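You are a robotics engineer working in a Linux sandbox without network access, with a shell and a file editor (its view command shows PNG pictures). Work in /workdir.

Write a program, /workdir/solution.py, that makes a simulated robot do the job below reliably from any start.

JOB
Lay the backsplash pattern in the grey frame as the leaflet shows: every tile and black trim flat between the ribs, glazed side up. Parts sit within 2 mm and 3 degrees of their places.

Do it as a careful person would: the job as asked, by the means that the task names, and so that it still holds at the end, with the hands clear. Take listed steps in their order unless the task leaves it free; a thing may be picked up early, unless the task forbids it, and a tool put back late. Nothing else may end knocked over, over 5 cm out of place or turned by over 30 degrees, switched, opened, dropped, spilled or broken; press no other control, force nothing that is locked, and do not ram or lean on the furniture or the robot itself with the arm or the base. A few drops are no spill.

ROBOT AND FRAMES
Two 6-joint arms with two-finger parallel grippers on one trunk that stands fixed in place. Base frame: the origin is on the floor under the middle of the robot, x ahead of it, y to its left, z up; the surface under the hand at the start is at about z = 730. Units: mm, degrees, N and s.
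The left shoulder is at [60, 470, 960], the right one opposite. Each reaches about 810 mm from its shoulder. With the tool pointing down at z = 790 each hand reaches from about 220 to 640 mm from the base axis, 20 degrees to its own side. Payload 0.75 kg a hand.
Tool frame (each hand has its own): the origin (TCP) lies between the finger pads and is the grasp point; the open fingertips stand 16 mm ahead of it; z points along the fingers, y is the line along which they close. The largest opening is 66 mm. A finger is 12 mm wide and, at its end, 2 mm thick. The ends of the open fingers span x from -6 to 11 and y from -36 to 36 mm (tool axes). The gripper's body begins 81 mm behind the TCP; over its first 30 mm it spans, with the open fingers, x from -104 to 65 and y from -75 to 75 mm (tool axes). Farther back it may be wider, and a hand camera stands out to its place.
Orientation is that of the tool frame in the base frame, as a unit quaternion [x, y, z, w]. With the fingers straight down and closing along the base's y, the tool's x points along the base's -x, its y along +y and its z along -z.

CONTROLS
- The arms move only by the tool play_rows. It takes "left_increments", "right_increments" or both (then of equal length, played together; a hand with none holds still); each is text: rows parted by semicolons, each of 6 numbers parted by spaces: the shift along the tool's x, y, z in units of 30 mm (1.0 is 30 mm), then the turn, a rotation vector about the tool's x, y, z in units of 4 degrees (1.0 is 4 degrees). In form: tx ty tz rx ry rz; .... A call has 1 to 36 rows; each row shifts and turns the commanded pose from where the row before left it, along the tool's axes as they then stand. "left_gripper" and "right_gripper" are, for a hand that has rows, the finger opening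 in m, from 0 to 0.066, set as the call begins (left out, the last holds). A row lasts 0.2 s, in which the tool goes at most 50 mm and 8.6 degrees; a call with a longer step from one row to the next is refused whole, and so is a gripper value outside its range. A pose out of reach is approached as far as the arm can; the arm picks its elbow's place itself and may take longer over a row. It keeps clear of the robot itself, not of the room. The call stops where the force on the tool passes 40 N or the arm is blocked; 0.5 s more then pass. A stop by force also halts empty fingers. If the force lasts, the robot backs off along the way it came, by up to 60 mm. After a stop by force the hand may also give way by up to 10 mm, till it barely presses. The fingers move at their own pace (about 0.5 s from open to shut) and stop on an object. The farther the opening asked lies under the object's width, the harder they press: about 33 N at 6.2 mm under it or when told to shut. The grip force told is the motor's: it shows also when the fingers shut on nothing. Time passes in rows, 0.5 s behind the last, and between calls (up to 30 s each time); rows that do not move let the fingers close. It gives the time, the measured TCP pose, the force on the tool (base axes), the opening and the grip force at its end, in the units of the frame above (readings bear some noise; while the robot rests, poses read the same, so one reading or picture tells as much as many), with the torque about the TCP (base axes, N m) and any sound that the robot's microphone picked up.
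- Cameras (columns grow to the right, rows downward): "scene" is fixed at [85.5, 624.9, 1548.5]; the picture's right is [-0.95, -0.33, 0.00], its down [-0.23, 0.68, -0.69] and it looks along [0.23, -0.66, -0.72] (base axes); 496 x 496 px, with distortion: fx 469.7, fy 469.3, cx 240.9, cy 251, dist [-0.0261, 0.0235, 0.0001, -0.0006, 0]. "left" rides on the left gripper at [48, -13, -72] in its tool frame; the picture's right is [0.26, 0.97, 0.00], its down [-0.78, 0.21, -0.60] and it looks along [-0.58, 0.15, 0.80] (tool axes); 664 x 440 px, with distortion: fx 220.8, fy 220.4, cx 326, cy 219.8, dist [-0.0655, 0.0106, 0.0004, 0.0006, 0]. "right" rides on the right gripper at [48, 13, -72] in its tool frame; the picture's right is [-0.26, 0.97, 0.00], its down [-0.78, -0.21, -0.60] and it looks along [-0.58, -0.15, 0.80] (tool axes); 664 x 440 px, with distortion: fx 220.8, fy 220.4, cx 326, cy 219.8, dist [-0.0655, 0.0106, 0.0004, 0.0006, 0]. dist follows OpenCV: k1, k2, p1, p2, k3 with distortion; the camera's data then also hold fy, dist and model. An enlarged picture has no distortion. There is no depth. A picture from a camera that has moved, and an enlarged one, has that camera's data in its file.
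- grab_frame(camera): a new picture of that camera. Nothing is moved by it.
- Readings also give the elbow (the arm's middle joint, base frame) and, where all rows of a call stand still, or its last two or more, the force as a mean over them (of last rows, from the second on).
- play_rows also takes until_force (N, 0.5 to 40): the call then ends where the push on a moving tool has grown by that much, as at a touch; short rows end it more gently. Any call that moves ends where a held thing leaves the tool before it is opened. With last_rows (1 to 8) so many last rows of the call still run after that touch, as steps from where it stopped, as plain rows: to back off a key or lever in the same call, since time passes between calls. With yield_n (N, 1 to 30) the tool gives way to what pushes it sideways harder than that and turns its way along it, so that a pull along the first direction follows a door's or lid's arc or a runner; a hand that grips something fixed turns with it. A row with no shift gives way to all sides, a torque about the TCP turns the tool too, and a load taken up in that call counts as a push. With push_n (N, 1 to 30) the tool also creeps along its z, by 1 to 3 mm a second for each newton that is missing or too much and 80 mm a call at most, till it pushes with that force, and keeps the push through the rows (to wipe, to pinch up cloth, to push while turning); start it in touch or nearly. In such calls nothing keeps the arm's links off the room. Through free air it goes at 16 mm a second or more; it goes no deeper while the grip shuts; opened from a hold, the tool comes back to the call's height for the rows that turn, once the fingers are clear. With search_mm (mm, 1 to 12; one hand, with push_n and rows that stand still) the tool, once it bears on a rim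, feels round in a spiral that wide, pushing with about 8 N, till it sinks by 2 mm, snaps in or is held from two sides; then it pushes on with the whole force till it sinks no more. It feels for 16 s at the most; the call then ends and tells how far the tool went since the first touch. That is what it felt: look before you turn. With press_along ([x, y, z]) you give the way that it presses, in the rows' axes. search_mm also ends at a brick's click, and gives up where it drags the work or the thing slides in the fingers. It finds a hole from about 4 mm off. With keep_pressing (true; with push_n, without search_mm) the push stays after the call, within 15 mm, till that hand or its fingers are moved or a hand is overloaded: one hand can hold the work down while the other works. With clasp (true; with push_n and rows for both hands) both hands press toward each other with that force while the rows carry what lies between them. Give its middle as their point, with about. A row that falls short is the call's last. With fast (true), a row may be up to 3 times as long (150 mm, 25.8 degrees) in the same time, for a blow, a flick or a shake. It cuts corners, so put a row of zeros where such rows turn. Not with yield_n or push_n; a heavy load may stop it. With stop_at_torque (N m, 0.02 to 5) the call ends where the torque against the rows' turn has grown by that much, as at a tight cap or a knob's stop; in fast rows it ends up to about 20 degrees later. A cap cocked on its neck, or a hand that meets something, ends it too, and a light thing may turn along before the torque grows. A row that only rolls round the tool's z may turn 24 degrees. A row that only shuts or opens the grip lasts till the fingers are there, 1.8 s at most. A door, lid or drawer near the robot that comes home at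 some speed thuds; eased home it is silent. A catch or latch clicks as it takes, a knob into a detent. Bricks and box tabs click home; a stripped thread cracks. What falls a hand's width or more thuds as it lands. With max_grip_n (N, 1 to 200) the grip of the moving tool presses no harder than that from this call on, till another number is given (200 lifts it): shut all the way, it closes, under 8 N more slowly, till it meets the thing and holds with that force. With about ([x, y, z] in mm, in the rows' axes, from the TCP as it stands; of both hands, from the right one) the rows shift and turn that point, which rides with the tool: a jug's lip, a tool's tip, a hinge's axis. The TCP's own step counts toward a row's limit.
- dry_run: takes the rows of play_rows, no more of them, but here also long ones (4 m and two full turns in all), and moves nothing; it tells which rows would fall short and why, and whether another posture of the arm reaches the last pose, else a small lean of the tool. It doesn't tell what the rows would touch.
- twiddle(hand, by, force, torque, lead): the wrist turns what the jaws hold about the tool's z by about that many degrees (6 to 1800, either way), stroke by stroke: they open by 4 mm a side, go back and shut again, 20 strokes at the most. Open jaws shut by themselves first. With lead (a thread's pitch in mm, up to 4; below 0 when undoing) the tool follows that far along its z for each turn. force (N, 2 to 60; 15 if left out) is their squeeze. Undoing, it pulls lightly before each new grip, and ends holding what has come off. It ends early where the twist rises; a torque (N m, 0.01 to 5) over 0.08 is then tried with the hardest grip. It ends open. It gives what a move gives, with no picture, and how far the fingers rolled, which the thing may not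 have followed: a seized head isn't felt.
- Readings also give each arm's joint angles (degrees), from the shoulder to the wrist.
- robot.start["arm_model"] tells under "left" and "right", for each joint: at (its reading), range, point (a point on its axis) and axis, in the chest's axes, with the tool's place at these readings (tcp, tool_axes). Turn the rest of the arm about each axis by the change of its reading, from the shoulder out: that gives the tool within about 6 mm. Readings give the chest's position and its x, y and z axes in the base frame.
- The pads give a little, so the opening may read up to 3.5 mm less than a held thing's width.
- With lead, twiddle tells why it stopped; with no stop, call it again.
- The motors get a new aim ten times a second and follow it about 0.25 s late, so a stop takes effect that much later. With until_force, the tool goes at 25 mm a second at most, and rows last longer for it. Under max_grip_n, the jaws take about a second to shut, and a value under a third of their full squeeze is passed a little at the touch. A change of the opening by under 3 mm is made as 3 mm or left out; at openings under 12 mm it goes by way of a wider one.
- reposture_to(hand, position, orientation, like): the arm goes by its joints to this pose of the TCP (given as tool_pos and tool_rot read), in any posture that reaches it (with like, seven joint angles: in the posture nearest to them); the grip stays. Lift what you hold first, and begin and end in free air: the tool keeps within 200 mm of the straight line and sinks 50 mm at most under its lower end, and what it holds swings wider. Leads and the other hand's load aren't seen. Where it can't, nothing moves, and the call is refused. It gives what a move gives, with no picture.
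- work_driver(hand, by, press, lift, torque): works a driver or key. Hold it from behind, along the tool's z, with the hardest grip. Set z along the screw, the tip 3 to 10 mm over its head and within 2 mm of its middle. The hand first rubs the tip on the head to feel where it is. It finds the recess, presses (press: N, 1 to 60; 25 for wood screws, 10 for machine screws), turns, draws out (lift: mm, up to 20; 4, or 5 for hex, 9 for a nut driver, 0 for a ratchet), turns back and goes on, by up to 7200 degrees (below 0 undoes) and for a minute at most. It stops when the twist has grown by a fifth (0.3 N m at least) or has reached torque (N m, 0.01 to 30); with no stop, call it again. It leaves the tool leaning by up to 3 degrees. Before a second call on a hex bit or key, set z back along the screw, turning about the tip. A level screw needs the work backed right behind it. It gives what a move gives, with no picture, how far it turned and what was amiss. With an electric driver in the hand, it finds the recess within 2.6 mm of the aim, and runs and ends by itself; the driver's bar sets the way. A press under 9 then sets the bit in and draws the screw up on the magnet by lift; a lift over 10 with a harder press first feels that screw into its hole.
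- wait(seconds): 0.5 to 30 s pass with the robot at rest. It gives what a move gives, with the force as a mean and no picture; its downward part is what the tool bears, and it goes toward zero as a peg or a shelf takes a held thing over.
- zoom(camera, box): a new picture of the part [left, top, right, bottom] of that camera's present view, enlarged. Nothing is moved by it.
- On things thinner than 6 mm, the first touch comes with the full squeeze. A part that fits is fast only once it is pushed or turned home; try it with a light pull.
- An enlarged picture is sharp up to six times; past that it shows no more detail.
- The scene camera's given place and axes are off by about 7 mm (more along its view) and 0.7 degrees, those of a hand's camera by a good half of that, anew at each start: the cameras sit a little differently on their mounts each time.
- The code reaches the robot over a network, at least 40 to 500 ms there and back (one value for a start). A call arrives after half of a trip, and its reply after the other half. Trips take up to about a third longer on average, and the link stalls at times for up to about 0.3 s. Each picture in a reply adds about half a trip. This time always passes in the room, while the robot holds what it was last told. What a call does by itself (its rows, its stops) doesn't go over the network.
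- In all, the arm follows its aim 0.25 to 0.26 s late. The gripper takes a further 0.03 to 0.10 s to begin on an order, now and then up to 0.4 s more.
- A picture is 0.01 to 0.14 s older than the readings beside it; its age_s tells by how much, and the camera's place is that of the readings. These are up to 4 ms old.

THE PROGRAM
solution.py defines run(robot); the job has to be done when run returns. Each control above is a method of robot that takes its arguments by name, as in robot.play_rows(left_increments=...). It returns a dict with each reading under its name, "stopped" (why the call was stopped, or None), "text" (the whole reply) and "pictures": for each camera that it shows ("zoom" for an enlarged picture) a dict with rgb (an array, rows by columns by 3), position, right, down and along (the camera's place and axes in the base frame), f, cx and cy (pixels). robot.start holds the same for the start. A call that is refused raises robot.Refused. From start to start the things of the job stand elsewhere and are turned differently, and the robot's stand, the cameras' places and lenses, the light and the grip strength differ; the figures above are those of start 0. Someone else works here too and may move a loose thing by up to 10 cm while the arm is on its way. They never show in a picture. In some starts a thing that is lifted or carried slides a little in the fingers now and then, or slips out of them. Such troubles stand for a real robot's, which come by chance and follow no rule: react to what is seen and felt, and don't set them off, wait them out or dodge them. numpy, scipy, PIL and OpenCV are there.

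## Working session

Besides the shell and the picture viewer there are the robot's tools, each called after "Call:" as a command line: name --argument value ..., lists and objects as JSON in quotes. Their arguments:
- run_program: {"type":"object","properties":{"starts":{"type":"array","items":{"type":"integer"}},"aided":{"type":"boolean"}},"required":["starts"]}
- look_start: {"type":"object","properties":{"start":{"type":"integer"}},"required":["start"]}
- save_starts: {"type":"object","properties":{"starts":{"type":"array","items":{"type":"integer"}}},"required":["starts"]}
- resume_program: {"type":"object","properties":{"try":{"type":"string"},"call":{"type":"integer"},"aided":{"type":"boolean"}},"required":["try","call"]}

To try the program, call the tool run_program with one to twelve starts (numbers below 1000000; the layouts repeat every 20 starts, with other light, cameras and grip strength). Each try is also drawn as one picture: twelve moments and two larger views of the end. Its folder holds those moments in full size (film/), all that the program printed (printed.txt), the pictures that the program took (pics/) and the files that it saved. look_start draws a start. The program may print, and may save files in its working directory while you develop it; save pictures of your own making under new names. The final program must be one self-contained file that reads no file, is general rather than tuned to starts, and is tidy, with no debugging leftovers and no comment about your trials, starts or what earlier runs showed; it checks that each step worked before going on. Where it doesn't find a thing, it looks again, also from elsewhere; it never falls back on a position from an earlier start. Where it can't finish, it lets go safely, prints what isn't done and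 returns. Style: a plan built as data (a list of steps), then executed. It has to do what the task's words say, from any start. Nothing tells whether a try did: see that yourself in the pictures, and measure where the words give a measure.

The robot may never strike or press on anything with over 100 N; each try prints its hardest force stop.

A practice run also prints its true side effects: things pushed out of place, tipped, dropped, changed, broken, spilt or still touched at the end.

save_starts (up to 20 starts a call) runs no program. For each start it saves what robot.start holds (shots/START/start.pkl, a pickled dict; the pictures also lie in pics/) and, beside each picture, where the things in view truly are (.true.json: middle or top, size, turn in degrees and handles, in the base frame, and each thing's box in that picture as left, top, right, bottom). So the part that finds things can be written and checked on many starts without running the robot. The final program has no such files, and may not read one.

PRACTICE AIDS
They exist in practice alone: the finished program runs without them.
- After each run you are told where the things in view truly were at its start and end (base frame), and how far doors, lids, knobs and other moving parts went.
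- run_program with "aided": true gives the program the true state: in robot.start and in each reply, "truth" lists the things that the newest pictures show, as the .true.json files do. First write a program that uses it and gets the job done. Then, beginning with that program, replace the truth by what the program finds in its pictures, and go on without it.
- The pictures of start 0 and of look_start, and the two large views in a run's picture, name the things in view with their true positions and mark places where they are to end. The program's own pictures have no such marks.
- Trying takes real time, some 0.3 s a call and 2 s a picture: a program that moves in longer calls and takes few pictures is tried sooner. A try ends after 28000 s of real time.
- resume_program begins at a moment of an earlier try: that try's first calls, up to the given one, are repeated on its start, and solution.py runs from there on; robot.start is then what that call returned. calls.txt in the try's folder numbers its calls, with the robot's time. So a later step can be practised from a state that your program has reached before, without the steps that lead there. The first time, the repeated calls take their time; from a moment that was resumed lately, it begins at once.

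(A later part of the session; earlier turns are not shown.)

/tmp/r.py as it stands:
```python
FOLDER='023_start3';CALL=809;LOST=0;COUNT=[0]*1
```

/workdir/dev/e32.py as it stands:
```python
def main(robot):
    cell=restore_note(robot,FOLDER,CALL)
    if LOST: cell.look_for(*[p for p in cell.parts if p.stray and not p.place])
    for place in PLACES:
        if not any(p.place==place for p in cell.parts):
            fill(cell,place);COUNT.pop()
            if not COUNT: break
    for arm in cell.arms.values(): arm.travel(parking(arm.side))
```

```bash
cd /workdir; ls; ls dev dev/src; wc -l dev/src/*; cat dev/mk.sh dev/rn.sh dev/res.sh
```

```text
dev
pics
runs
shots
solution.py
start0
v
dev:
a1.py
a2.py
a3.py
a4.py
a5.py
a6.py
a7.py
a8.py
a9.py
base0.py
c1.py
core.py
dbg.py
dig.py
dl.py
do.py
e1.py
e10.py
e2.py
e20.py
e21.py
e3.py
e30.py
e31.py
e32.py
e4.py
e5.py
e6.py
e7.py
e8.py
e9.py
ed.py
k1.py
kin0.py
lib0.py
mk.sh
mont.py
q1.py
q10.py
q11.py
q12.py
q13.py
q14.py
q15.py
q16.py
q17.py
q18.py
q19.py
q2.py
q20.py
q21.py
q22.py
q23.py
q24.py
q25.py
q3.py
q30.py
q31.py
q32.py
q33.py
q4.py
q40.py
q41.py
q5.py
q50.py
q51.py
q52.py
q53.py
q54.py
q55.py
q56.py
q57.py
q58.py
q59.py
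q6.py
q60.py
q7.py
q8.py
q9.py
res.sh
rn.sh
src
src_old3
src_old4
t1.py
t10.py
t11.py
t2.py
t3.py
t4.py
t5.py
t6.py
t7.py
t8.py
t9.py
tr.py
vis0.py

dev/src:
00_head.py
10_geom.py
15_job.py
20_arm.py
30_view.py
40_world.py
45_parts.py
47_frame.py
50_plan.py
60_cell.py
70_hand.py
80_run.py
   17 dev/src/00_head.py
   72 dev/src/10_geom.py
   59 dev/src/15_job.py
  213 dev/src/20_arm.py
  229 dev/src/30_view.py
   30 dev/src/40_world.py
  235 dev/src/45_parts.py
  102 dev/src/47_frame.py
  391 dev/src/50_plan.py
  207 dev/src/60_cell.py
  287 dev/src/70_hand.py
   59 dev/src/80_run.py
 1901 total
#!/bin/sh
# dev build: sources + harness + experiment
cd /workdir/dev; cat src/[0-9]*.py dbg.py "$@" > ../solution.py; python3 -c "import ast;ast.parse(open('../solution.py').read())"
#!/bin/sh
# ./rn.sh FOLDER CALL LOST COUNT : go on from the picture taken at that call
cd /workdir/dev; echo "FOLDER='$1';CALL=$2;LOST=$3;COUNT=[0]*$4" > /tmp/r.py; ./mk.sh /tmp/r.py e32.py
#!/bin/sh
# ./res.sh TRY K : build a program that goes on from checkpoint K of that try
cd /workdir/dev; echo "RESUME='/workdir/runs/$1/cp_$2.pkl'" > /tmp/r.py; ./mk.sh /tmp/r.py ${3:-e10.py}; grep "checkpoint $2 " ../runs/$1/*.txt -h
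```

```bash
cd /workdir/dev/src; cat 00_head.py 10_geom.py 15_job.py 20_arm.py
```

```text
"""Lays the leaflet's backsplash pattern in the grey frame, with two arms and their hand cameras.

Units are mm and degrees. Poses are 4 x 4 matrices, in the base frame unless their name says otherwise.
"""
import itertools
from collections import Counter
from contextlib import suppress
from dataclasses import dataclass, replace
from functools import cached_property

import cv2
import numpy as np
from numpy.linalg import inv, norm
from scipy.linalg import block_diag
from scipy.ndimage import gaussian_filter1d
from scipy.spatial.transform import Rotation


# ---------------------------------------------------------------- geometry

def motion(x=0.0, y=0.0, z=0.0, rx=0.0, ry=0.0, rz=0.0):
    """The pose with this shift and this rotation vector."""
    pose = np.eye(4)
    pose[:3, :3] = cv2.Rodrigues(np.radians([rx, ry, rz]))[0]
    pose[:3, 3] = x, y, z
    return pose


def twist(pose):
    """The shift and the rotation vector of a pose."""
    return np.r_[pose[:3, 3], Rotation.from_matrix(pose[:3, :3]).as_rotvec(degrees=True)]


def apply(pose, points):
    return np.asarray(points, float) @ pose[:3, :3].T + pose[:3, 3]


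def shifted(pose, shift):
    result = pose.copy()
    result[:3, 3] += shift
    return result


def raised(pose, height):
    return shifted(pose, (0, 0, height))


def wrap(angle, period=360):
    return (angle + period / 2) % period - period / 2


def heading(pose):
    return np.degrees(np.arctan2(pose[1, 0], pose[0, 0]))


def tilt(pose):
    return np.degrees(np.arccos(min(1.0, abs(pose[2, 2]))))


def first(items):
    return items[0]


def spread(*deviations):
    """A covariance with these standard deviations."""
    return np.diag(np.square(np.array(deviations, float)))


def box_corners(xs, ys, zs):
    return np.array(list(itertools.product(xs, ys, zs)), float)


def sample_lines(lines, step, margin, fewest=2):
    """Evenly spaced points on line segments, and the segments' directions there."""
    points, directions = [], []
    for start, end in np.array(lines, float):
        length = norm(end - start)
        along = (end - start) / length
        for distance in np.linspace(margin, length - margin, max(fewest, int((length - 2 * margin) / step) + 1)):
            points.append(start + along * distance)
            directions.append(along)
    return np.array(points), np.array(directions)


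def rectangle(length, width, z=0.0):
    """The sides of a centred rectangle, anticlockwise from above."""
    corners = [(sx * length / 2, sy * width / 2, z) for sx, sy in ((1, -1), (1, 1), (-1, 1), (-1, -1))]
    return list(zip(corners, corners[1:] + corners[:1]))


# ---------------------------------------------------------------- the job

BOARD_Z, FLOOR_Z = 742.0, 754.0
RIB_HEIGHT, GRID, PLAY = 5.0, 48.0, 1.25
FRAME_SIZE, OUTER_RIBS = (242.0, 338.0), (226.0, 322.0)
SIZES = {"square": (45.0, 45.0, 12.0), "long": (93.0, 45.0, 12.0),
         "short trim": (189.0, 14.0, 20.0), "long trim": (319.0, 14.0, 20.0)}
# For each glaze, and the bare clay under it: the mix of red, green, blue, colourfulness and saturation in which it
# stands out, and the limits that tell it from the others. These are logarithms, against the frame's grey: red over
# blue, green over both, and lightness.
GLAZES = {"blue": ((-0.8, -0.2, 1.0, 0.0, 0), ((-9, -0.38), (-0.3, 0.12), (-9, 9))),
          "green": ((-0.8, 1.0, -0.2, 0.0, 0), ((-0.6, 0.25), (0.16, 9), (-9, 9))),
          "yellow": ((0.4, 0.6, -1.0, 0.0, 0), ((0.5, 9), (0.16, 9), (-9, 9))),
          "white": ((0.1, 0.2, 0.2, -0.5, 0), ((-0.3, 0.19), (-0.12, 0.12), (0.12, 9))),
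          "black": ((-0.15, -0.15, -0.1, 0.0, -200), ((-0.4, 0.2), (-0.15, 0.13), (-9, -0.5))),
          "clay": ((2.0, -2.8, 0.7, 0.0, 0), ((0.46, 9), (-0.4, 0.008), (-1.2, 9)))}


@dataclass(frozen=True)
class Place:
    """Where a part belongs: its middle and heading in the frame (x away from the robot, y to its left)."""
    name: str
    colour: str
    shape: str
    x: float
    y: float
    yaw: float = 0.0

    @property
    def kind(self):
        return self.colour, self.shape

    @property
    def pose(self):
        return motion(self.x, self.y, SIZES[self.shape][2], rz=self.yaw)


def tile_place(colour, rows, columns):
    """Rows count from the frame's far side, columns from its left."""
    shape = "square" if len(rows) == len(columns) else "long"
    return Place(f"{colour} {shape} tile at row {rows[0] + 1}, column {columns[0] + 1}", colour, shape,
                 (1.5 - np.mean(rows)) * GRID, (2.5 - np.mean(columns)) * GRID, 90.0 * (len(columns) - 1))


# The leaflet's steps. Within a step the order leaves every tile one free side for a finger.
LEAFLET = [
    [tile_place(colour, (0,), (column,))
     for column, colour in enumerate(("blue", "white", "blue", "blue", "white", "blue"))],
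    [tile_place("green", (1, 2), (2,)), tile_place("white", (1,), (0, 1)), tile_place("yellow", (2,), (1,)),
     tile_place("green", (2, 3), (0,)), tile_place("white", (3,), (1, 2))],
    [tile_place("white", (1,), (3, 4)), tile_place("green", (2, 3), (3,)), tile_place("yellow", (2,), (4,)),
     tile_place("green", (1, 2), (5,)), tile_place("white", (3,), (4, 5))],
    [Place("far trim", "black", "long trim", 104.5, 0.0, 90.0),
     Place("left trim", "black", "short trim", 0.0, 152.5), Place("right trim", "black", "short trim", 0.0, -152.5),
     Place("near trim", "black", "long trim", -104.5, 0.0, 90.0)],
]

PLACES = list(itertools.chain(*LEAFLET))

# ---------------------------------------------------------------- the arms

SIDES = {"left": 1, "right": -1}
ELBOW_OFFSET, UPPER_ARM, FOREARM, HAND = 59.55, 300.0, 300.0, 199.7
DOWN = np.diag([-1.0, 1.0, -1.0, 1.0])
FULL_OPENING = 66.0
# The middle between the fingertips, in the tool frame, and the height at which it crosses the board when empty.
TIP, TRAVEL_Z = np.array([2.9, 0.0, 17.3]), 815.0
# How far the command leads each joint (friction and sag), turning backward and forward.
JOINT_LEAD = np.array([[-0.1, -2.1, -0.65, -0.12, -0.25, -0.05], [0.1, -0.4, -0.05, 0.0, 0.1, 0.2]])


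def shoulder(side):
    return np.array([60.0, 470.0 * SIDES[side], 960.0])


def forward(side, joints):
    """The tool's pose at these joint angles."""
    waist, lift, elbow, roll, bend, spin = joints
    return (motion(*shoulder(side), rz=waist) @ motion(ry=lift) @ motion(ELBOW_OFFSET, 0, UPPER_ARM, ry=elbow)
            @ motion(z=FOREARM, rz=roll) @ motion(ry=bend) @ motion(rz=spin) @ motion(z=HAND))


def inverse(side, pose):
    """The joint angles for a tool pose; out of reach they give a stretched arm."""
    wrist = pose[:3, 3] - HAND * pose[:3, 2] - shoulder(side)
    upper, crank = np.hypot(ELBOW_OFFSET, UPPER_ARM), np.arctan2(ELBOW_OFFSET, UPPER_ARM)
    fold = np.arccos(np.clip((wrist @ wrist - upper ** 2 - FOREARM ** 2) / (2 * upper * FOREARM), -1, 1))
    lift = (np.arctan2(norm(wrist[:2]), wrist[2]) - crank
            - np.arctan2(FOREARM * np.sin(fold), upper + FOREARM * np.cos(fold)))
    waist, lift, elbow = np.degrees([np.arctan2(wrist[1], wrist[0]), lift, crank + fold])
    rest = (motion(rz=waist) @ motion(ry=lift + elbow))[:3, :3].T @ pose[:3, :3]
    return np.r_[waist, lift, elbow, np.degrees([np.arctan2(rest[1, 2], rest[0, 2]), np.arccos(min(1.0, rest[2, 2])),
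                                                 np.arctan2(rest[2, 1], -rest[2, 0])])]


def wrist_room(joints):
    """How many degrees the wrist is bent beyond the straight line where it would flip over."""
    roll, bend = np.radians(joints[3]), joints[4]
    return bend * (np.cos(roll) + 0.7 * abs(np.sin(roll))) - 12


def within_limits(joints, margin):
    _, lift, elbow, _, bend, spin = joints
    return (lift < 68 - margin and 30 + 2 * margin < elbow < 165 and bend < 122 - margin and abs(spin) < 165
            and wrist_room(joints) > 0)


def tool_pose(position, yaw=0.0, lean=0.0):
    """The tool pointing down, turned by yaw, with the wrist leaning toward the camera's side."""
    return motion(*position, rz=yaw) @ DOWN @ motion(ry=-lean)


def parking(side):
    return tool_pose((340, 440 * SIDES[side], 930))


def reading(reply, side):
    pose = motion(*reply[side + "_tool_pos"])
    pose[:3, :3] = Rotation.from_quat(reply[side + "_tool_rot"]).as_matrix()
    return pose


class Arm:
    """One arm. It takes true poses and allows for the joints' offsets, sag and friction."""

    def __init__(self, robot, side):
        self.robot, self.side = robot, side
        self.offsets = np.zeros(6)
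        self.mount_error = np.zeros(6)
        self.grey = None
        self.leads = JOINT_LEAD.copy()
        self.turning = np.zeros(6, int)
        self.command, self.adrift = reading(robot.start, side), True
        self.read(robot.start)

    def read(self, reply):
        self.joints = inverse(self.side, reading(reply, self.side))
        self.opening = reply[self.side + "_opening"]

    @property
    def pose(self):
        return forward(self.side, self.joints + self.offsets)

    @property
    def lead(self):
        return inverse(self.side, self.command) - self.joints

    def joints_for(self, pose):
        return inverse(self.side, pose) - self.offsets

    def reaches(self, pose, margin=0.0):
        return within_limits(self.joints_for(pose), margin)

    def line(self, start, goal, step):
        """Poses on a straight line. The hand turns the way that keeps its wrist off the stop, and does not flip it."""
        def chart(pose):
            axis = np.cross(pose[:3, 2], (0, 0, 1))
            lean = axis / max(norm(axis), 1e-9) * tilt(pose)
            yaw, bearing = heading(motion(0, 0, 0, *-lean) @ pose @ DOWN), inverse(self.side, pose)[0]
            return np.r_[pose[:3, 3], bearing + wrap(yaw - bearing), apply(motion(rz=-yaw), lean)[:2]]

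        begin, end = chart(start), chart(goal)
        count = int(max(norm((end - begin)[:3]) / step, norm((end - begin)[3:]) / 6.5)) + 1
        poses = [motion(*point[:3], rz=point[3]) @ motion(rx=point[4], ry=point[5]) @ DOWN
                 for point in np.linspace(begin, end, count + 1)[1:]]
        for pose in poses[:-1]:
            upright = -min(0.0, wrist_room(self.joints_for(pose)))
            sideways = motion(rz=inverse(self.side, pose)[0])[:3, 1]
            pose[:3, :3] = motion(0, 0, 0, *sideways * upright)[:3, :3] @ pose[:3, :3]
            pose[2, 3] += 0.7 * upright
        return poses

    def play(self, commands, opening=None, **options):
        """Sends the command through these poses (as the motors read them); returns why it stopped, if it did.
        After a stop or a row out of reach the robot sets the command anew, and it is no longer known exactly."""
        rows = []
        for command in commands:
            whole = twist(inv(self.command) @ command)
            count = int(max(norm(whole[:3]) / 48, norm(whole[3:]) / 8.4)) + 1
            for left in range(count, 0, -1):
                step = twist(inv(self.command) @ command) / left
                self.command = self.command @ motion(*step)
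                rows.append(" ".join(f"{value:.5f}" for value in step / (30, 30, 30, 4, 4, 4)))
        if opening is not None:
            options[self.side + "_gripper"] = float(np.clip(opening, 0, FULL_OPENING)) / 1000
        for done in range(0, len(rows), 36):
            options[self.side + "_increments"] = ";".join(rows[done:done + 36])
            reply = self.robot.play_rows(**options)
            self.read(reply)
            if reply["stopped"] or "out of reach" in reply["text"]:
                self.command, self.adrift = reading(reply, self.side), True
                return reply["stopped"]
        return None

    def move(self, *waypoints, step=32.0, learn=0.15, **options):
        """Moves through true poses. In free air it also learns, at this rate, how far each joint trails."""
        start, joints, lead, commands = self.pose, self.joints, self.lead, []
        for goal in waypoints:
            for pose in self.line(start, goal, step):
                change = self.joints_for(pose) - joints
                moving = np.abs(change) > 0.03
                self.turning = np.where(moving, change > 0, self.turning)
                lead = np.where(moving, self.leads[self.turning, range(6)], lead)
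                joints = np.where(moving, joints + change, joints)
                commands.append(forward(self.side, joints + lead))
            start = goal
        driven = np.abs(joints - self.joints) > 0.25
        stopped = self.play(commands, **options)
        if learn and not self.adrift:
            lesson = driven * np.clip(self.lead - self.leads[self.turning, range(6)], -0.8, 0.8)
            self.leads += 0.15 * lesson
            self.leads[self.turning, range(6)] += learn * lesson
        return stopped

    def travel(self, goal, height=TRAVEL_Z, load=(TIP,), **options):
        """Goes up, across and down. On the way across, the load (points in the tool frame) stays above the height."""
        def lifted(pose):
            return raised(pose, max(0.0, height - apply(pose, load)[:, 2].min()))

        start, end = lifted(self.pose), lifted(goal)
        if self.adrift:
            self.regain(start)
        stopped = self.move(start, *map(lifted, self.line(start, end, 40)), end, goal, step=45, **options)
        if self.adrift and not stopped:
            self.regain(end)
            stopped = self.move(end, goal)
        return stopped

    def regain(self, pose):
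        """Makes the command known again, in the free air above this pose."""
        self.move(raised(pose, 25))
        with suppress(self.robot.Refused):
            self.reposture(raised(pose, 25))

    def settle(self, goal, tolerance, tries=6):
        """Comes down on the goal until the fingertips are within the tolerance (level, vertical, angle) of it."""
        aim = goal
        for attempt in range(tries):
            if attempt:
                self.move(raised(aim, 8), step=6, learn=0.3)
            if self.move(aim, step=6, learn=0.35) or self.adrift or self.is_at(goal, tolerance):
                return
            aim = raised(aim, np.clip(0.3 * (apply(goal, TIP) - apply(self.pose, TIP))[2], -0.6, 1.0))

    def is_at(self, goal, tolerance):
        miss = apply(goal, TIP) - apply(self.pose, TIP)
        angle = norm(twist(inv(self.pose) @ goal)[3:])
        return bool(np.all(np.array([norm(miss[:2]), abs(miss[2]), angle]) <= tolerance))

    def reposture(self, goal):
        """Goes to a pose by the joints, after which the command is known exactly."""
        joints = self.joints_for(goal) + self.leads.mean(0)
        command = forward(self.side, joints)
        self.read(self.robot.reposture_to(
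            hand=self.side, position=command[:3, 3].tolist(),
            orientation=Rotation.from_matrix(command[:3, :3]).as_quat().tolist(),
            like=np.insert(joints * ((-1, 1, 1, -1, 1, -1) if self.side == "left" else 1), 2, 0).tolist()))
        self.command, self.adrift = command, False

    def grip(self, opening):
        self.play([self.command], opening)

    def back_off(self):
        """Lets go of what the other hand holds too."""
        self.grip(44)
        self.move(self.pose @ motion(z=-60), step=12, learn=0)

    def relax(self):
        """Stops pressing on whatever the hand touches."""
        self.play([forward(self.side, self.joints + self.leads.mean(0))])
```

```bash
cd /workdir/dev/src; cat 30_view.py 40_world.py
```

```text
# ---------------------------------------------------------------- pictures

# A finger, in the tool frame, with y counted from its pad: the tip's corners and the edges that start there.
TIP_NEAR, TIP_OUTER, TIP_FAR = np.array([[7.79, 0, 17.39], [7.67, 1.58, 17.78], [-2.06, -0.15, 17.04]])
EDGE_OUTER, EDGE_FAR = np.array([[0.195, 0.442, -1], [-0.368, 0.102, -1]])
FINGER_BULK = [
    np.array([TIP_NEAR, TIP_OUTER, TIP_FAR, TIP_OUTER + 66 * EDGE_OUTER, TIP_FAR + 75 * EDGE_FAR, (20, 5, -49)]),
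    np.array([(x, y, z) for x, z in ((21, -41), (27, -46), (30, -53), (30, -80), (-20, -80), (-20, -52))
              for y in (4, 28)] + [(30, 45, -80), (-33, 45, -80)], float)]


def camera_mount(side):
    """The hand camera's nominal pose in the tool frame."""
    sign = SIDES[side]
    along, right = np.array([-0.5767, 0.1525 * sign, 0.8026]), np.array([0.2556 * sign, 0.9668, 0.0])
    return axes_pose((48.3, -12.8 * sign, -72.2), right, np.cross(along, right), along)


def axes_pose(position, *axes):
    pose = motion(*position)
    pose[:3, :3] = Rotation.from_matrix(np.transpose(axes)).as_matrix()
    return pose


def on_finger(points, sign, opening):
    return (np.asarray(points) + (0, opening / 2, 0)) * (1, sign, 1)


def colour_planes(shades):
    red, green, blue = np.moveaxis(shades, -1, 0)
    return np.stack([red - blue, green - (red + blue) / 2, (red + green + blue) / 3], -1)


class View:
    """A hand camera's picture, freed of distortion, with the arm's state at that moment."""

    def __init__(self, arm, picture):
        self.arm, self.opening = arm, arm.opening
        given = axes_pose(picture["position"], picture["right"], picture["down"], picture["along"])
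        self.joints = inverse(arm.side, given @ inv(camera_mount(arm.side)))
        self.focal, self.centre = picture["f"], np.array([picture["cx"], picture["cy"]])
        rgb = picture["rgb"].astype(np.float32)
        self.outside = np.ones(rgb.shape[:2], np.uint8)
        self.outside[3:-3, 3:-3] = 0
        if "dist" in picture:
            lens = np.array([[self.focal, 0, self.centre[0]], [0, picture["fy"], self.centre[1]], [0, 0, 1]])
            self.centre = self.centre + 30
            ideal = np.array([[self.focal, 0, self.centre[0]], [0, self.focal, self.centre[1]], [0, 0, 1]])
            maps = cv2.initUndistortRectifyMap(lens, np.array(picture["dist"]), None, ideal,
                                               (rgb.shape[1] + 60, rgb.shape[0] + 60), cv2.CV_32FC1)
            rgb = cv2.remap(rgb, *maps, cv2.INTER_CUBIC, borderMode=cv2.BORDER_REPLICATE).clip(0, 255)
            self.outside = cv2.remap(self.outside, *maps, cv2.INTER_NEAREST, borderValue=1)
            self.outside[:, :3] = self.outside[:, -3:] = self.outside[:3] = self.outside[-3:] = 1
        self.rgb = rgb
        self.shades = np.log(rgb + 5)
        self.light = self.shades.mean(2)
        self.glazes = {}

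    @property
    def from_tool(self):
        return inv(camera_mount(self.arm.side)) @ motion(*self.arm.mount_error)

    @property
    def from_base(self):
        return self.from_tool @ inv(forward(self.arm.side, self.joints + self.arm.offsets))

    def project(self, points):
        return points[..., :2] / np.maximum(points[..., 2:], 1.0) * self.focal + self.centre

    def at(self, image, pixels):
        rows = np.clip(pixels[..., 1] + 0.5, 0, image.shape[0] - 1).astype(int)
        return image[rows, np.clip(pixels[..., 0] + 0.5, 0, image.shape[1] - 1).astype(int)]

    @cached_property
    def hues(self):
        return colour_planes(blurred(self.shades, 0.8) - np.float32(np.log(self.arm.grey + 5)))

    def glaze(self, colour):
        """Two planes: one in which this glaze stands out, and how like the glaze each pixel is."""
        if colour not in self.glazes:
            mix, limits = map(np.float32, GLAZES[colour])
            inside = np.minimum(self.hues - limits[:, 0], limits[:, 1] - self.hues) / np.float32((0.1, 0.06, 0.15))
            balanced = self.rgb * np.float32(140 / self.arm.grey)
            red, green, blue = cv2.split(balanced)
            highest = np.maximum(np.maximum(red, green), blue)
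            colourfulness = highest - np.minimum(np.minimum(red, green), blue)
            self.glazes[colour] = np.dstack([balanced @ mix[:3] + colourfulness * (mix[3] + mix[4] / (highest + 20)),
                                             np.clip(0.5 + np.minimum.reduce(cv2.split(inside)) / 2, 0, 1)])
        return self.glazes[colour]

    def covered(self, solids=(), margin=2):
        """The pixels that show the fingers or one of these convex solids (corners in the camera's frame)."""
        fingers = [apply(self.from_tool, on_finger(bulk, sign, self.opening))
                   for bulk in FINGER_BULK for sign in (1, -1)]
        mask = np.zeros_like(self.outside)
        for corners in fingers + list(solids):
            front, back = corners[corners[:, 2] > 5], corners[corners[:, 2] <= 5]
            cuts = [a + (b - a) * (a[2] - 5) / (a[2] - b[2]) for a in front for b in back]
            if len(front):
                outline = cv2.convexHull(np.round(self.project(np.array([*front, *cuts]))).astype(np.int32))
                cv2.fillConvexPoly(mask, outline, 1)
        mask[int(self.centre[1] + 0.7 * self.focal):] = 1
        return (cv2.dilate(mask, np.ones((2 * margin + 1,) * 2, np.uint8)) | self.outside) > 0

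    def profiles(self, image, pixels, normals, reach):
        """The image along each normal, in half pixels, averaged a little along the edge."""
        across = np.arange(-2 * reach, 2 * reach + 1)[:, None, None] / 2
        along = np.array([-1.5, 0, 1.5])[:, None]
        grid = pixels[:, None, None] + across * normals[:, None, None] + along * (normals[:, None, None, ::-1] * (-1, 1))
        grid = grid.astype(np.float32).reshape(len(pixels), -1, 2)
        values = cv2.remap(image, grid, None, cv2.INTER_CUBIC, borderMode=cv2.BORDER_REPLICATE)
        return values.reshape(len(pixels), -1, 3, *image.shape[2:]).mean(2)


@dataclass
class Edges:
    """Points on a model's edges, how such an edge shows in a picture, and how far the real ones may lie off."""
    points: np.ndarray
    directions: np.ndarray
    image: np.ndarray
    response: callable
    hidden: np.ndarray
    slop: float = 0.0

    def find(self, view, pose, reach):
        """The visible points' count, and for those found: the points, their pixels and the edges' normals."""
        seen = apply(pose, self.points)
        pixels = view.project(seen)
        tangents = view.project(apply(pose, self.points + 0.1 * self.directions)) - pixels
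        normals = tangents[:, ::-1] * (-1, 1) / (norm(tangents, axis=1)[:, None] + 1e-12)
        visible = (seen[:, 2] > 15) & (norm(seen, axis=1) < 2.3 * view.focal) & ~view.at(self.hidden, pixels)
        points, pixels, normals = self.points[visible], pixels[visible], normals[visible]
        if not len(points):
            return 0, points, pixels, normals
        reach += round(2 * self.slop * view.focal / np.median(seen[visible, 2]))
        strength = self.response(view.profiles(self.image, pixels, normals, reach + 3))[:, 6:-6]
        best = np.clip(strength.argmax(1), 1, strength.shape[1] - 2)
        before, peak, after = (strength[np.arange(len(best)), best + k] for k in (-1, 0, 1))
        offset = (best + 0.5 * (before - after) / np.minimum(before - 2 * peak + after, -1e-9)) / 2 - reach
        found = (peak > 1) & (peak >= before) & (peak >= after)
        return len(points), points[found], (pixels + offset[:, None] * normals)[found], normals[found]


def ridge_response(profiles):
    return -gaussian_filter1d(profiles - profiles.mean(1, keepdims=True), 1.6, axis=1, order=2) * 170


def falling_response(level):
    """The response to a drop by about this much, going outward."""
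    return lambda profiles: -gaussian_filter1d(profiles, 1.6, axis=1, order=1) * 6 / level


@dataclass
class Fit:
    """A model's pose in the camera's frame, what the picture tells about it, and how many edge points agree."""
    pose: np.ndarray
    information: np.ndarray
    agreeing: int
    visible: int

    @property
    def support(self):
        return self.agreeing / max(self.visible, 1)


def fit_edges(view, pose, prior, edge_sets, reaches, expected=None, swell=0.01):
    """Adjusts a model's pose to its edges. The prior is a covariance about the expected pose, in the model's frame.
    All edges together may seem to lie farther in or out than they do, by about swell pixels."""
    expected = pose if expected is None else expected
    stiffness, bias = block_diag(inv(prior), swell ** -2), 0.0
    for reach in reaches:
        counts, *marks = zip(*(edges.find(view, pose, reach) for edges in edge_sets))
        slops = np.repeat([edges.slop for edges in edge_sets], [len(points) for points in marks[0]])
        points, pixels, normals = map(np.vstack, marks)
        for _ in range(4):
            seen = apply(pose, points)
            noise = np.hypot(1, 2 * slops * view.focal / seen[:, 2])
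            misses = ((view.project(seen) - pixels) * normals).sum(1) + bias
            slopes = np.c_[normals, -(normals * seen[:, :2]).sum(1) / seen[:, 2]] * (view.focal / seen[:, 2:])
            slopes = slopes @ pose[:3, :3]
            jacobian = np.c_[slopes, np.radians(np.cross(points, slopes)), np.ones(len(points))]
            weighted = jacobian.T * (2 / (noise ** 2 + (6 * misses / reach) ** 2))
            information = weighted @ jacobian
            pull = weighted @ misses + stiffness @ np.r_[twist(inv(expected) @ pose), bias]
            change = -np.linalg.solve(information + stiffness, pull)
            pose, bias = pose @ motion(*change[:6]), bias + change[6]
    shared = np.outer(information[:6, 6], information[6, :6]) / (information + stiffness)[6, 6]
    agreeing = int((np.abs(misses) < noise * min(1.5, 0.5 * reaches[-1])).sum())
    return Fit(pose, information[:6, :6] - shared, agreeing, sum(counts))


def search(view, pose, prior, stages, seed=0, count=1500):
    """Random search, ever narrower, for the pose that puts each stage's weighted points on its image's high values."""
    random, root, best = np.random.default_rng(seed), np.linalg.cholesky(prior), np.zeros((1, 6))
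    for width, terms in stages:
        trials = best[random.integers(len(best), size=count)] + random.normal(size=(count, 6)) @ root.T * width
        turns = Rotation.from_rotvec(trials[:, 3:], degrees=True).as_matrix()
        scores = 0
        for image, points, weights in terms:
            placed = points @ turns.transpose(0, 2, 1) + trials[:, None, :3]
            scores = scores + (view.at(image, view.project(apply(pose, placed))) * weights).sum(1)
        best = trials[np.argsort(-scores)[:20]]
    return pose @ motion(*best[0])


def blurred(image, sigma):
    return cv2.GaussianBlur(image.astype(np.float32), (0, 0), sigma)


def locate_fingers(view):
    """The tool frame as the camera truly sees it, from the outlines of the dark fingers."""
    outline = [TIP_OUTER + 28 * EDGE_OUTER, TIP_OUTER, TIP_NEAR, TIP_FAR, TIP_FAR + 30 * EDGE_FAR]
    lines = []
    for sign in (1, -1):
        corners = on_finger(outline, sign, view.opening)[::sign]
        lines += zip(corners, corners[1:])
    points, directions = sample_lines(lines, 1.0, 0.6)
    outward = np.cross(directions, apply(inv(view.from_tool), np.zeros(3)) - points)
    outward /= norm(outward, axis=1)[:, None]
    dark = -np.tanh(3 * (view.light - np.log(90.0))) * (1 - view.outside)
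    pairs, weights = np.vstack([points - outward, points + outward])[::3], np.repeat([1, -1], len(points))[::3]
    scale = view.focal / 220
    stages = [(width, [(blurred(dark, blur * scale), pairs, weights)]) for width, blur in ((1, 3), (0.4, 2), (0.15, 1))]
    prior = spread(5, 4, 5, 0.4, 0.4, 0.4)
    nominal = inv(camera_mount(view.arm.side))
    edges = Edges(points, directions, -view.rgb.mean(2), falling_response(20), view.outside > 0)
    return fit_edges(view, search(view, nominal, prior, stages), prior, [edges], (6, 4, 3, 3), nominal)


# ---------------------------------------------------------------- the frame and the parts

def rib_lines():
    """The ribs' crests in the frame, in pieces one grid step long, and the four outer ribs."""
    pieces = set()
    for place in itertools.chain(*LEAFLET[:3]):
        length, width, _ = SIZES[place.shape]
        for start, end in rectangle(length + 3, width + 3):
            ends = apply(place.pose, np.linspace(start, end, 1 + round(norm(np.subtract(end, start)) / GRID)))
            ends = [(round(x), round(y), RIB_HEIGHT) for x, y, _ in ends]
            pieces.update(tuple(sorted(pair)) for pair in zip(ends, ends[1:]))
    return sorted(pieces) + rectangle(*OUTER_RIBS, RIB_HEIGHT)


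RIB_POINTS, RIB_DIRECTIONS = sample_lines(rib_lines(), 4.0, 3.0)


def over_frame(frame, points):
    return np.all(np.abs(apply(inv(frame), points)[..., :2]) < np.divide(FRAME_SIZE, 2), axis=-1)



def on_board(board, points, margin=0.0):
    """Whether points lie over the board, whose pose is that of the frame at first. Beyond its far end stands the
    leaflet, with tiles pictured on it. The margin keeps away from the other three edges."""
    ahead, aside = np.moveaxis((points - board[:3, 3])[..., :2], -1, 0)
    return (margin - 260 < ahead) & (ahead < 135) & (np.abs(aside) < 520 - 3 * margin)
```

```bash
cd /workdir/dev/src; cat 45_parts.py 47_frame.py
```

```text
@dataclass(eq=False)
class Part:
    """A tile or trim. Its pose has the origin in the middle of the upper face and x along the long side. A trim that
    has fallen over has its glaze toward y (fallen is 1) or away from it (-1). A stray part has left the spot where
    it lay at first. A laid part has a place, and a seat: its pose in the frame."""
    colour: str
    shape: str
    pose: np.ndarray
    fallen: int = 0
    stray: bool = False
    place: Place = None
    seat: np.ndarray = None

    @property
    def kind(self):
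        return self.colour, self.shape

    @property
    def face(self):
        return "clay" if self.fallen else self.colour

    @property
    def size(self):
        length, width, height = SIZES[self.shape]
        return np.array((length, height, width) if self.fallen else (length, width, height))

    @property
    def is_trim(self):
        return "trim" in self.shape

    @property
    def turns(self):
        """The turns after which it has the same outline."""
        return (0, 90, 180, 270) if self.shape == "square" else (0, 180)

    @property
    def view_yaws(self):
        """The hand's yaws for a picture of all of it: a trim lies across the picture."""
        return [wrap(heading(self.pose) + turn) for turn in (90, -90)] if self.is_trim else [0]

    def contains(self, points, grow=0.0):
        inside = apply(inv(self.pose), points) + (0, 0, self.size[2] / 2)
        return np.all(np.abs(inside) < self.size / 2 + grow, axis=-1)

    def spans(self, points, grow=0.0):
        """Which of the points lie above or below it."""
        return np.all(np.abs(apply(inv(self.pose), points)[..., :2]) < self.size[:2] / 2 + grow, axis=-1)

    def blocks(self, eye, points):
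        """Which of the points it hides from the eye."""
        start, ends = (apply(inv(self.pose), p) + (0, 0, self.size[2] / 2) for p in (eye, points))
        half = self.size / 2 + (2.0, 2.0, 0.3)
        crossings = (np.array([-half, half])[:, None] - start) / (ends - start + 1e-9)
        return crossings.min(0).max(1) < np.minimum(crossings.max(0).min(1), 1.0)

    def corners(self, grow=0.0):
        length, width = self.size[:2] / 2 + grow
        return box_corners((-length, length), (-width, width), (0, -self.size[2]))

    def grid(self, grow=0.0, z=0.0):
        """Points all over its upper face, or a level parallel to it."""
        return box_corners(*(np.linspace(-half, half, int(half / 4) + 2) for half in self.size[:2] / 2 + grow), (z,))

    def solid(self, view, grow=2.0):
        """Its corners in the camera's frame."""
        return apply(view.from_base @ self.pose, self.corners(grow))

    def nearest_turn(self, pose):
        """That turn of the pose which is nearest to its own."""
        return min((pose @ motion(rz=turn) for turn in self.turns), key=lambda pose: abs(heading(inv(pose) @ self.pose)))

    def offsets_from(self, pose):
        """How far its upper corners lie from where they would at that pose: along, across and in height."""
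        corners = self.corners()[::2]
        return apply(inv(self.nearest_turn(pose)) @ self.pose, corners) - corners


GLAZE_DEPTH, GLAZE_RADIUS, GLAZE_INSET, CLAY_INSET = 2.7, 1.5, 0.1, 0.8


def outline(part, eye):
    """Points on the outline of the rounded glaze, or of a fallen trim's clay, as seen from this point, and the
    outline's directions."""
    points, directions = sample_lines(rectangle(*part.size[:2]), 3.0 if part.is_trim else 2.0, 2.5, 14)
    outward, up = np.cross(directions, (0, 0, 1)), np.array([0.0, 0.0, 1.0])
    facing = (((eye - points) * outward).sum(1) > 0)[:, None]
    if part.fallen:
        glazed = outward[:, 1:2] * part.fallen > 0.5
        return points - np.where(glazed, GLAZE_DEPTH * outward, facing * part.size[2] * up), directions
    centres = points - GLAZE_RADIUS * (outward + up)
    across = np.cross(directions, eye - centres)
    across /= norm(across, axis=1)[:, None]
    return np.where(facing, points - GLAZE_DEPTH * up - GLAZE_INSET * outward,
                    centres + GLAZE_RADIUS * across), directions


def glaze_response(profiles):
    """A drop in contrast with the glaze just inside it and, preferably, none outside."""
    contrast, likeness = np.moveaxis(profiles, -1, 0)
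    inside = np.max([np.roll(likeness, k, axis=1) for k in (3, 4, 5, 6)], 0)
    outside = np.min([np.roll(likeness, -k, axis=1) for k in (3, 4, 5, 6)], 0)
    return -gaussian_filter1d(contrast, 1.6, axis=1, order=1) * inside * (1 - 0.5 * outside)


def visible_edges(part, eye):
    """The part's edges as seen from this point: for each colour that they bound, points and directions. A trim's
    black ends merge with shadows, so where its clay side shows, the ends of that are taken."""
    points, directions = outline(part, eye)
    (length, width, height), side = part.size, int(np.sign(eye[1]))
    if part.face != "black" or abs(eye[1]) < 0.27 * eye[2] + width / 2:
        return [(part.face, points, directions)]
    ends = [[(end * (length / 2 - CLAY_INSET), side * width / 2, z) for z in (-GLAZE_DEPTH, RIB_HEIGHT - height)][::end * side]
            for end in (1, -1) if end * eye[0] < length / 2]
    lengthwise = np.abs(directions[:, 0]) > 0.5
    return [("black", points[lengthwise], directions[lengthwise]), ("clay", *sample_lines(ends, 0.7, 2.0))]


def part_edges(view, part, pose, hidden, others=(), into=np.eye(4)):
    """The edges of a part at about this pose in the camera, as those of a model in which it has the pose into."""
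    camera = inv(view.from_base)
    for colour, points, directions in visible_edges(part, inv(pose)[:3, 3]):
        in_base, shown = apply(camera @ pose, points), np.ones(len(points), bool)
        for other in others:
            if other is not part:
                shown &= ~other.blocks(camera[:3, 3], in_base)
        yield Edges(apply(into, points[shown]), directions[shown] @ into[:3, :3].T, view.glaze(colour),
                    glaze_response, hidden)


def fit_part(view, part, pose, prior, others):
    """The part's pose in the camera, from a guess with this covariance. Against others of its colour it has no edge,
    except where it lies on them and shows its side."""
    alike, eye = [other for other in others if other.face == part.face], inv(pose)[:3, 3]
    beside = [other for other in alike if other.pose[2, 3] > part.pose[2, 3] - 6]
    plain = cv2.erode(np.uint8(view.glaze(part.face)[..., 1] > 0.5), np.ones((7, 7), np.uint8)) > 0
    behind, near = (view.covered([other.solid(view, 0.0) for other in group], margin=1) for group in (alike, beside))
    hidden = behind & plain | near | view.covered()
    points, directions = (values[::2] for values in outline(part, eye))
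    outward = np.cross(directions, eye - points) * 2.5 / view.focal
    glaze = (view.glaze(part.face)[..., 1] - 0.5) * ~hidden
    rim = np.vstack([points - outward, points + outward]), np.repeat([1.0, -0.8], len(points))
    stages = [(width, [(blurred(glaze, blur), *rim)]) for width, blur in ((1, 5), (0.5, 3), (0.25, 2), (0.1, 1.5))]
    fits = []
    for start, first_reaches in ((pose, (5, 4)), (search(view, pose, prior, stages, count=400), (10, 6))):
        for reaches in (first_reaches, (4, 3, 2)):
            edges = list(part_edges(view, part, start, hidden, others))
            fit = fit_edges(view, start, prior, edges, reaches, pose, swell=0.7 if part.is_trim else 0.01)
            start = fit.pose
        fits.append(fit)
    return max(fits, key=lambda fit: fit.agreeing)


def likeness_along(view, part, pose, colour, y):
    """How like this colour the picture is along a line at the level of the part's upper face."""
    line = np.linspace((-0.45 * part.size[0], y, 0), (0.45 * part.size[0], y, 0), 30)
    return view.at(view.glaze(colour)[..., 1], view.project(apply(pose, line))).mean()


def locate(view, part, doubt, others, from_base):
    """Corrects a part's pose by a picture, and finds out on which side a fallen trim has its glaze. Returns the
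    fit, or None if the part is not there."""
    options = []
    for side in (1, -1) if part.fallen else (0,):
        fit = fit_part(view, replace(part, fallen=side), from_base @ part.pose, doubt, others)
        glaze = likeness_along(view, part, fit.pose, part.colour, side * (part.size[1] - GLAZE_DEPTH) / 2)
        options.append((fit.support + 2 * glaze, fit, side, glaze))
    _, fit, side, glaze = max(options, key=first)
    say("locate", part.shape, [(round(a, 2), f.agreeing, f.visible, s) for a, f, s, _ in options], twist(inv(from_base @ part.pose) @ fit.pose))  # DEV
    if fit.support < 0.6 or fit.agreeing < 25 or glaze < 0.2 and norm(fit.pose[:3, 3]) < 230:
        return None
    part.pose, part.fallen = inv(from_base) @ fit.pose, side
    return fit


def bed(part, frame, others):
    """Puts a guessed part level on what lies under it. Returns the doubt about that pose."""
    spots = apply(part.pose, part.grid(-2))
    on_frame = frame[2, 3] + RIB_HEIGHT * (np.arange(len(spots)) % 2)
    levels = np.where(over_frame(frame, spots), on_frame, BOARD_Z)
    for other in others:
        levels = np.where(other.spans(spots, 1.5), np.maximum(levels, other.pose[2, 3]), levels)
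    span = np.ptp(levels)
    part.pose = motion(*part.pose[:2, 3], levels.max() - span / 3 + part.size[2], rz=heading(part.pose))
    pitch, roll = 0.15 + 0.6 * np.degrees(span / part.size[:2])
    return spread(5, 5, 0.5 + span / 3, 0.1 if part.is_trim else roll, pitch, 4)


def guesses(view, blank, frame, board, known):
    """Parts like the blank that could explain patches of its colour in this picture which no known part does. A tile
    that lies on its own colour gives itself away by its side, which is a blemish on the tiles under it."""
    camera, (length, width, _) = inv(view.from_base), blank.size
    fringe = cv2.dilate(view.covered().astype(np.uint8), np.ones((5, 5), np.uint8)) > 0
    alike = [part for part in known if blank.face in (part.face, "clay")]
    explained, like = view.covered([part.solid(view) for part in alike]), view.glaze(blank.face)[..., 1] > 0.5
    faces = view.covered([part.solid(view, -3.0)[::2] for part in alike if part.place and not part.is_trim], margin=0)
    patches, blemishes = (cv2.morphologyEx(np.uint8(mask), cv2.MORPH_OPEN, np.ones((size, size), np.uint8))
                          for mask, size in ((like & ~explained, 3), (faces & ~like & ~fringe & (not blank.is_trim), 2)))
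    scores = np.where(patches, 1.0, np.where(explained & (like | blank.is_trim), 0.0, -1.0))
    for contour in cv2.findContours(patches | blemishes, cv2.RETR_LIST, cv2.CHAIN_APPROX_NONE)[0]:
        pixels = contour[:, 0].astype(float)
        rays = np.c_[(pixels - view.centre) / view.focal, np.ones(len(pixels))] @ camera[:3, :3].T
        if len(pixels) < 30 or view.at(fringe, pixels).any() or rays[:, 2].max() > -0.4:
            continue
        part = replace(blank, pose=motion(z=FLOOR_Z))
        for _ in range(2):
            rim = (camera[:2, 3] + rays[:, :2] * (part.pose[2, 3] - camera[2, 3]) / rays[:, 2:]).astype(np.float32)
            middle, sides, yaw = cv2.minAreaRect(rim)
            part.pose = motion(*middle, part.pose[2, 3], rz=yaw + 90 * (sides[0] < sides[1]))
            bed(part, frame, known)
        share = cv2.contourArea(rim) / (length * width)
        least, most = (0.2, 2.0 if blank.fallen else 1.4) if blank.is_trim else (0.03, 1.4)
        if (not least < share < most or max(sides) > 1.15 * np.hypot(length, width)
                or not (on_board(board, part.pose[:3, 3]) or over_frame(frame, part.pose[:3, 3]))):
            continue
        if share < 0.8 or max(sides) < 0.92 * length:
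            flanks = sample_lines(rectangle(length, width, -6.0), 3.0, 1.0)[0]
            stages = [(narrow, [(blurred(scores, 0.5 + 2 * narrow), part.grid(-2), 1.0),
                                (blurred(blemishes, 0.5 + 3 * narrow), flanks, 1.0)]) for narrow in (1, 0.4, 0.15)]
            doubt = spread(length / 4, width / 4, 0.1, 0.1, 0.1, 2) if part.is_trim else spread(20, 20, 0.1, 0.1, 0.1, 50)
            part.pose = camera @ search(view, view.from_base @ part.pose, doubt, stages)
        yield part


def is_new(view, part, fit, frame, known):
    """Whether the fit shows a part that is not known yet, and not just the frame's shaded side or the glaze of a
    trim that lies on its side."""
    beyond = -np.sign(inv(fit.pose)[1, 3]) * (part.size[1] / 2 + 6)
    underside = apply(part.pose, part.grid(-2, -part.size[2]))
    return (fit.support > 0.78 and fit.agreeing > 0.35 * len(outline(part, np.ones(3))[0])
            and np.mean(over_frame(frame, underside) & (underside[:, 2] < FLOOR_Z - 7)) < 0.1
            and not any(other.spans(apply(part.pose, part.grid()), 3).mean() > 0.75
                        for other in known if other.colour == part.colour)
            and not (part.face == "black" and likeness_along(view, part, fit.pose, "clay", beyond) > 0.5))

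def frame_edges(view, pose, parts):
    """The ribs and the laid tiles' outlines, for the frame at about this pose in the camera."""
    laid = [replace(part, pose=inv(view.from_base) @ pose @ part.seat) for part in parts if part.place]
    loose = [part.solid(view) for part in parts if not part.place]
    hidden = view.covered(loose)
    return [Edges(RIB_POINTS, RIB_DIRECTIONS, view.light, ridge_response,
                  view.covered(loose + [part.solid(view, 1.0) for part in laid]), slop=0.15),
            *(replace(edges, slop=0.5) for part in laid if not part.is_trim
              for edges in part_edges(view, part, pose @ part.seat, hidden, laid, part.seat))]


def rough_frame(view, pose, prior, parts, seed):
    """Finds the frame roughly: bluer than the board round it, with dark grooves along its ribs, and by its tiles."""
    hidden = view.covered([part.solid(view) for part in parts if not part.place])
    laid = [replace(part, pose=part.seat) for part in parts if part.place]
    warmth = colour_planes(view.shades)[..., 0]
    cool, warm = np.percentile(warmth[~hidden], (8, 60))
    coolness = np.tanh(((cool + warm) / 2 - warmth) * 8) * ~hidden
    inner, outer = (sample_lines(rectangle(FRAME_SIZE[0] + grow, FRAME_SIZE[1] + grow, z), 16, 4)[0]
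                    for grow, z in ((-14, 0), (24, BOARD_Z - FLOOR_Z)))
    bare = RIB_POINTS[::3] - (0, 0, 3)
    for part in laid:
        bare = bare[~part.contains(bare, 3)]
    middle = bare[::4]
    rim = (np.vstack([inner, middle, outer]), np.repeat([0.02, 0.01, -0.03], [len(inner), len(middle), len(outer)]))
    faces = {}
    for part in laid:
        spots = sample_lines(rectangle(*part.size[:2] - 8), 30.0, 3.0)[0]
        faces[part.colour] = [*faces.get(part.colour, []), *apply(part.pose, spots)]
    near_fingers = cv2.dilate(hidden.astype(np.uint8), np.ones((7, 7), np.uint8)) > 0
    stages = []
    for width, blur, share in ((1, 4, 0.3), (0.5, 4, 0.5), (0.25, 3, 1), (0.12, 2, 1), (0.06, 1.5, 1), (0.03, 1.2, 1)):
        grooves = np.clip(blurred(view.light, 2.5 * blur) - blurred(view.light, blur), -0.04, 0.04) * ~near_fingers
        glazes = [(blurred(view.glaze(colour)[..., 1] * ~hidden, blur), np.array(spots), 0.06)
                  for colour, spots in faces.items()]
        stages.append((width, [(blurred(coolness, blur), *rim), (grooves, bare, share), *glazes]))
    return search(view, pose, prior, stages, seed)


def fit_frame(view, pose, prior, parts):
    """The frame's pose in the camera. Where its edges do not match at once, it is searched for."""
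    fits = [fit_edges(view, pose, prior, frame_edges(view, pose, parts), (6, 4, 3, 3, 3))]
    wider = prior + spread(3, 3, 2, 0.5, 0.5, 0.7)
    for seed in range(4):
        if fits[-1].support > 0.75 or fits[0].visible < 60:
            break
        start = rough_frame(view, pose, wider, parts, seed)
        fits.append(fit_edges(view, start, wider, frame_edges(view, start, parts), (4, 3, 3, 3), pose))
    return max(fits, key=lambda fit: fit.agreeing)


class Calibration:
    """A Kalman filter over the frame's pose and both arms' joint offsets and camera mounts."""

    def __init__(self, arms):
        self.arms = arms
        self.frame_state = np.array([480.0, 20.0, FLOOR_Z, 0.0])
        self.doubt_all(70)

    def doubt_all(self, shift):
        self.covariance = spread(shift, shift, 2, 5, *([2.0] * 6 + [0.3] * 6) * 2)

    @property
    def frame(self):
        return motion(*self.frame_state[:3], rz=self.frame_state[3])

    def adjust(self, change):
        self.frame_state += change[:4]
        for arm, part in zip(self.arms.values(), change[4:].reshape(2, 12)):
            arm.offsets += part[:6]
            arm.mount_error += part[6:]

    def loosen(self, shift, turn):
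        """Allows that the frame has moved by about this much."""
        self.covariance[:4, :4] += spread(shift, shift, 0, turn)

    def predict(self, view):
        """The frame's pose in the camera, and its derivative by the filter's state."""
        pose, columns = view.from_base @ self.frame, []
        for change in np.eye(len(self.covariance)) * 0.01:
            self.adjust(change)
            columns.append(twist(inv(pose) @ view.from_base @ self.frame) / 0.01)
            self.adjust(-change)
        return pose, np.transpose(columns)

    def expect(self, view):
        pose, slopes = self.predict(view)
        return pose, slopes @ self.covariance @ slopes.T + spread(0.5, 0.5, 0.5, 0.1, 0.1, 0.1)

    def update(self, view, fit):
        noise = inv(fit.information + 1e-4 * np.eye(6)) * 4 + spread(0.3, 0.3, 0.3, 0.07, 0.07, 0.07)
        total = np.zeros(len(self.covariance))
        for _ in range(3):
            pose, slopes = self.predict(view)
            gain = self.covariance @ slopes.T @ inv(slopes @ self.covariance @ slopes.T + noise)
            change = gain @ (twist(inv(pose) @ fit.pose) + slopes @ total) - total
            self.adjust(change)
            total += change
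        self.covariance -= gain @ slopes @ self.covariance
        self.covariance = (self.covariance + self.covariance.T) / 2 + spread(0, 0, 0, 0, *([0.02] * 6 + [0] * 6) * 2)
```

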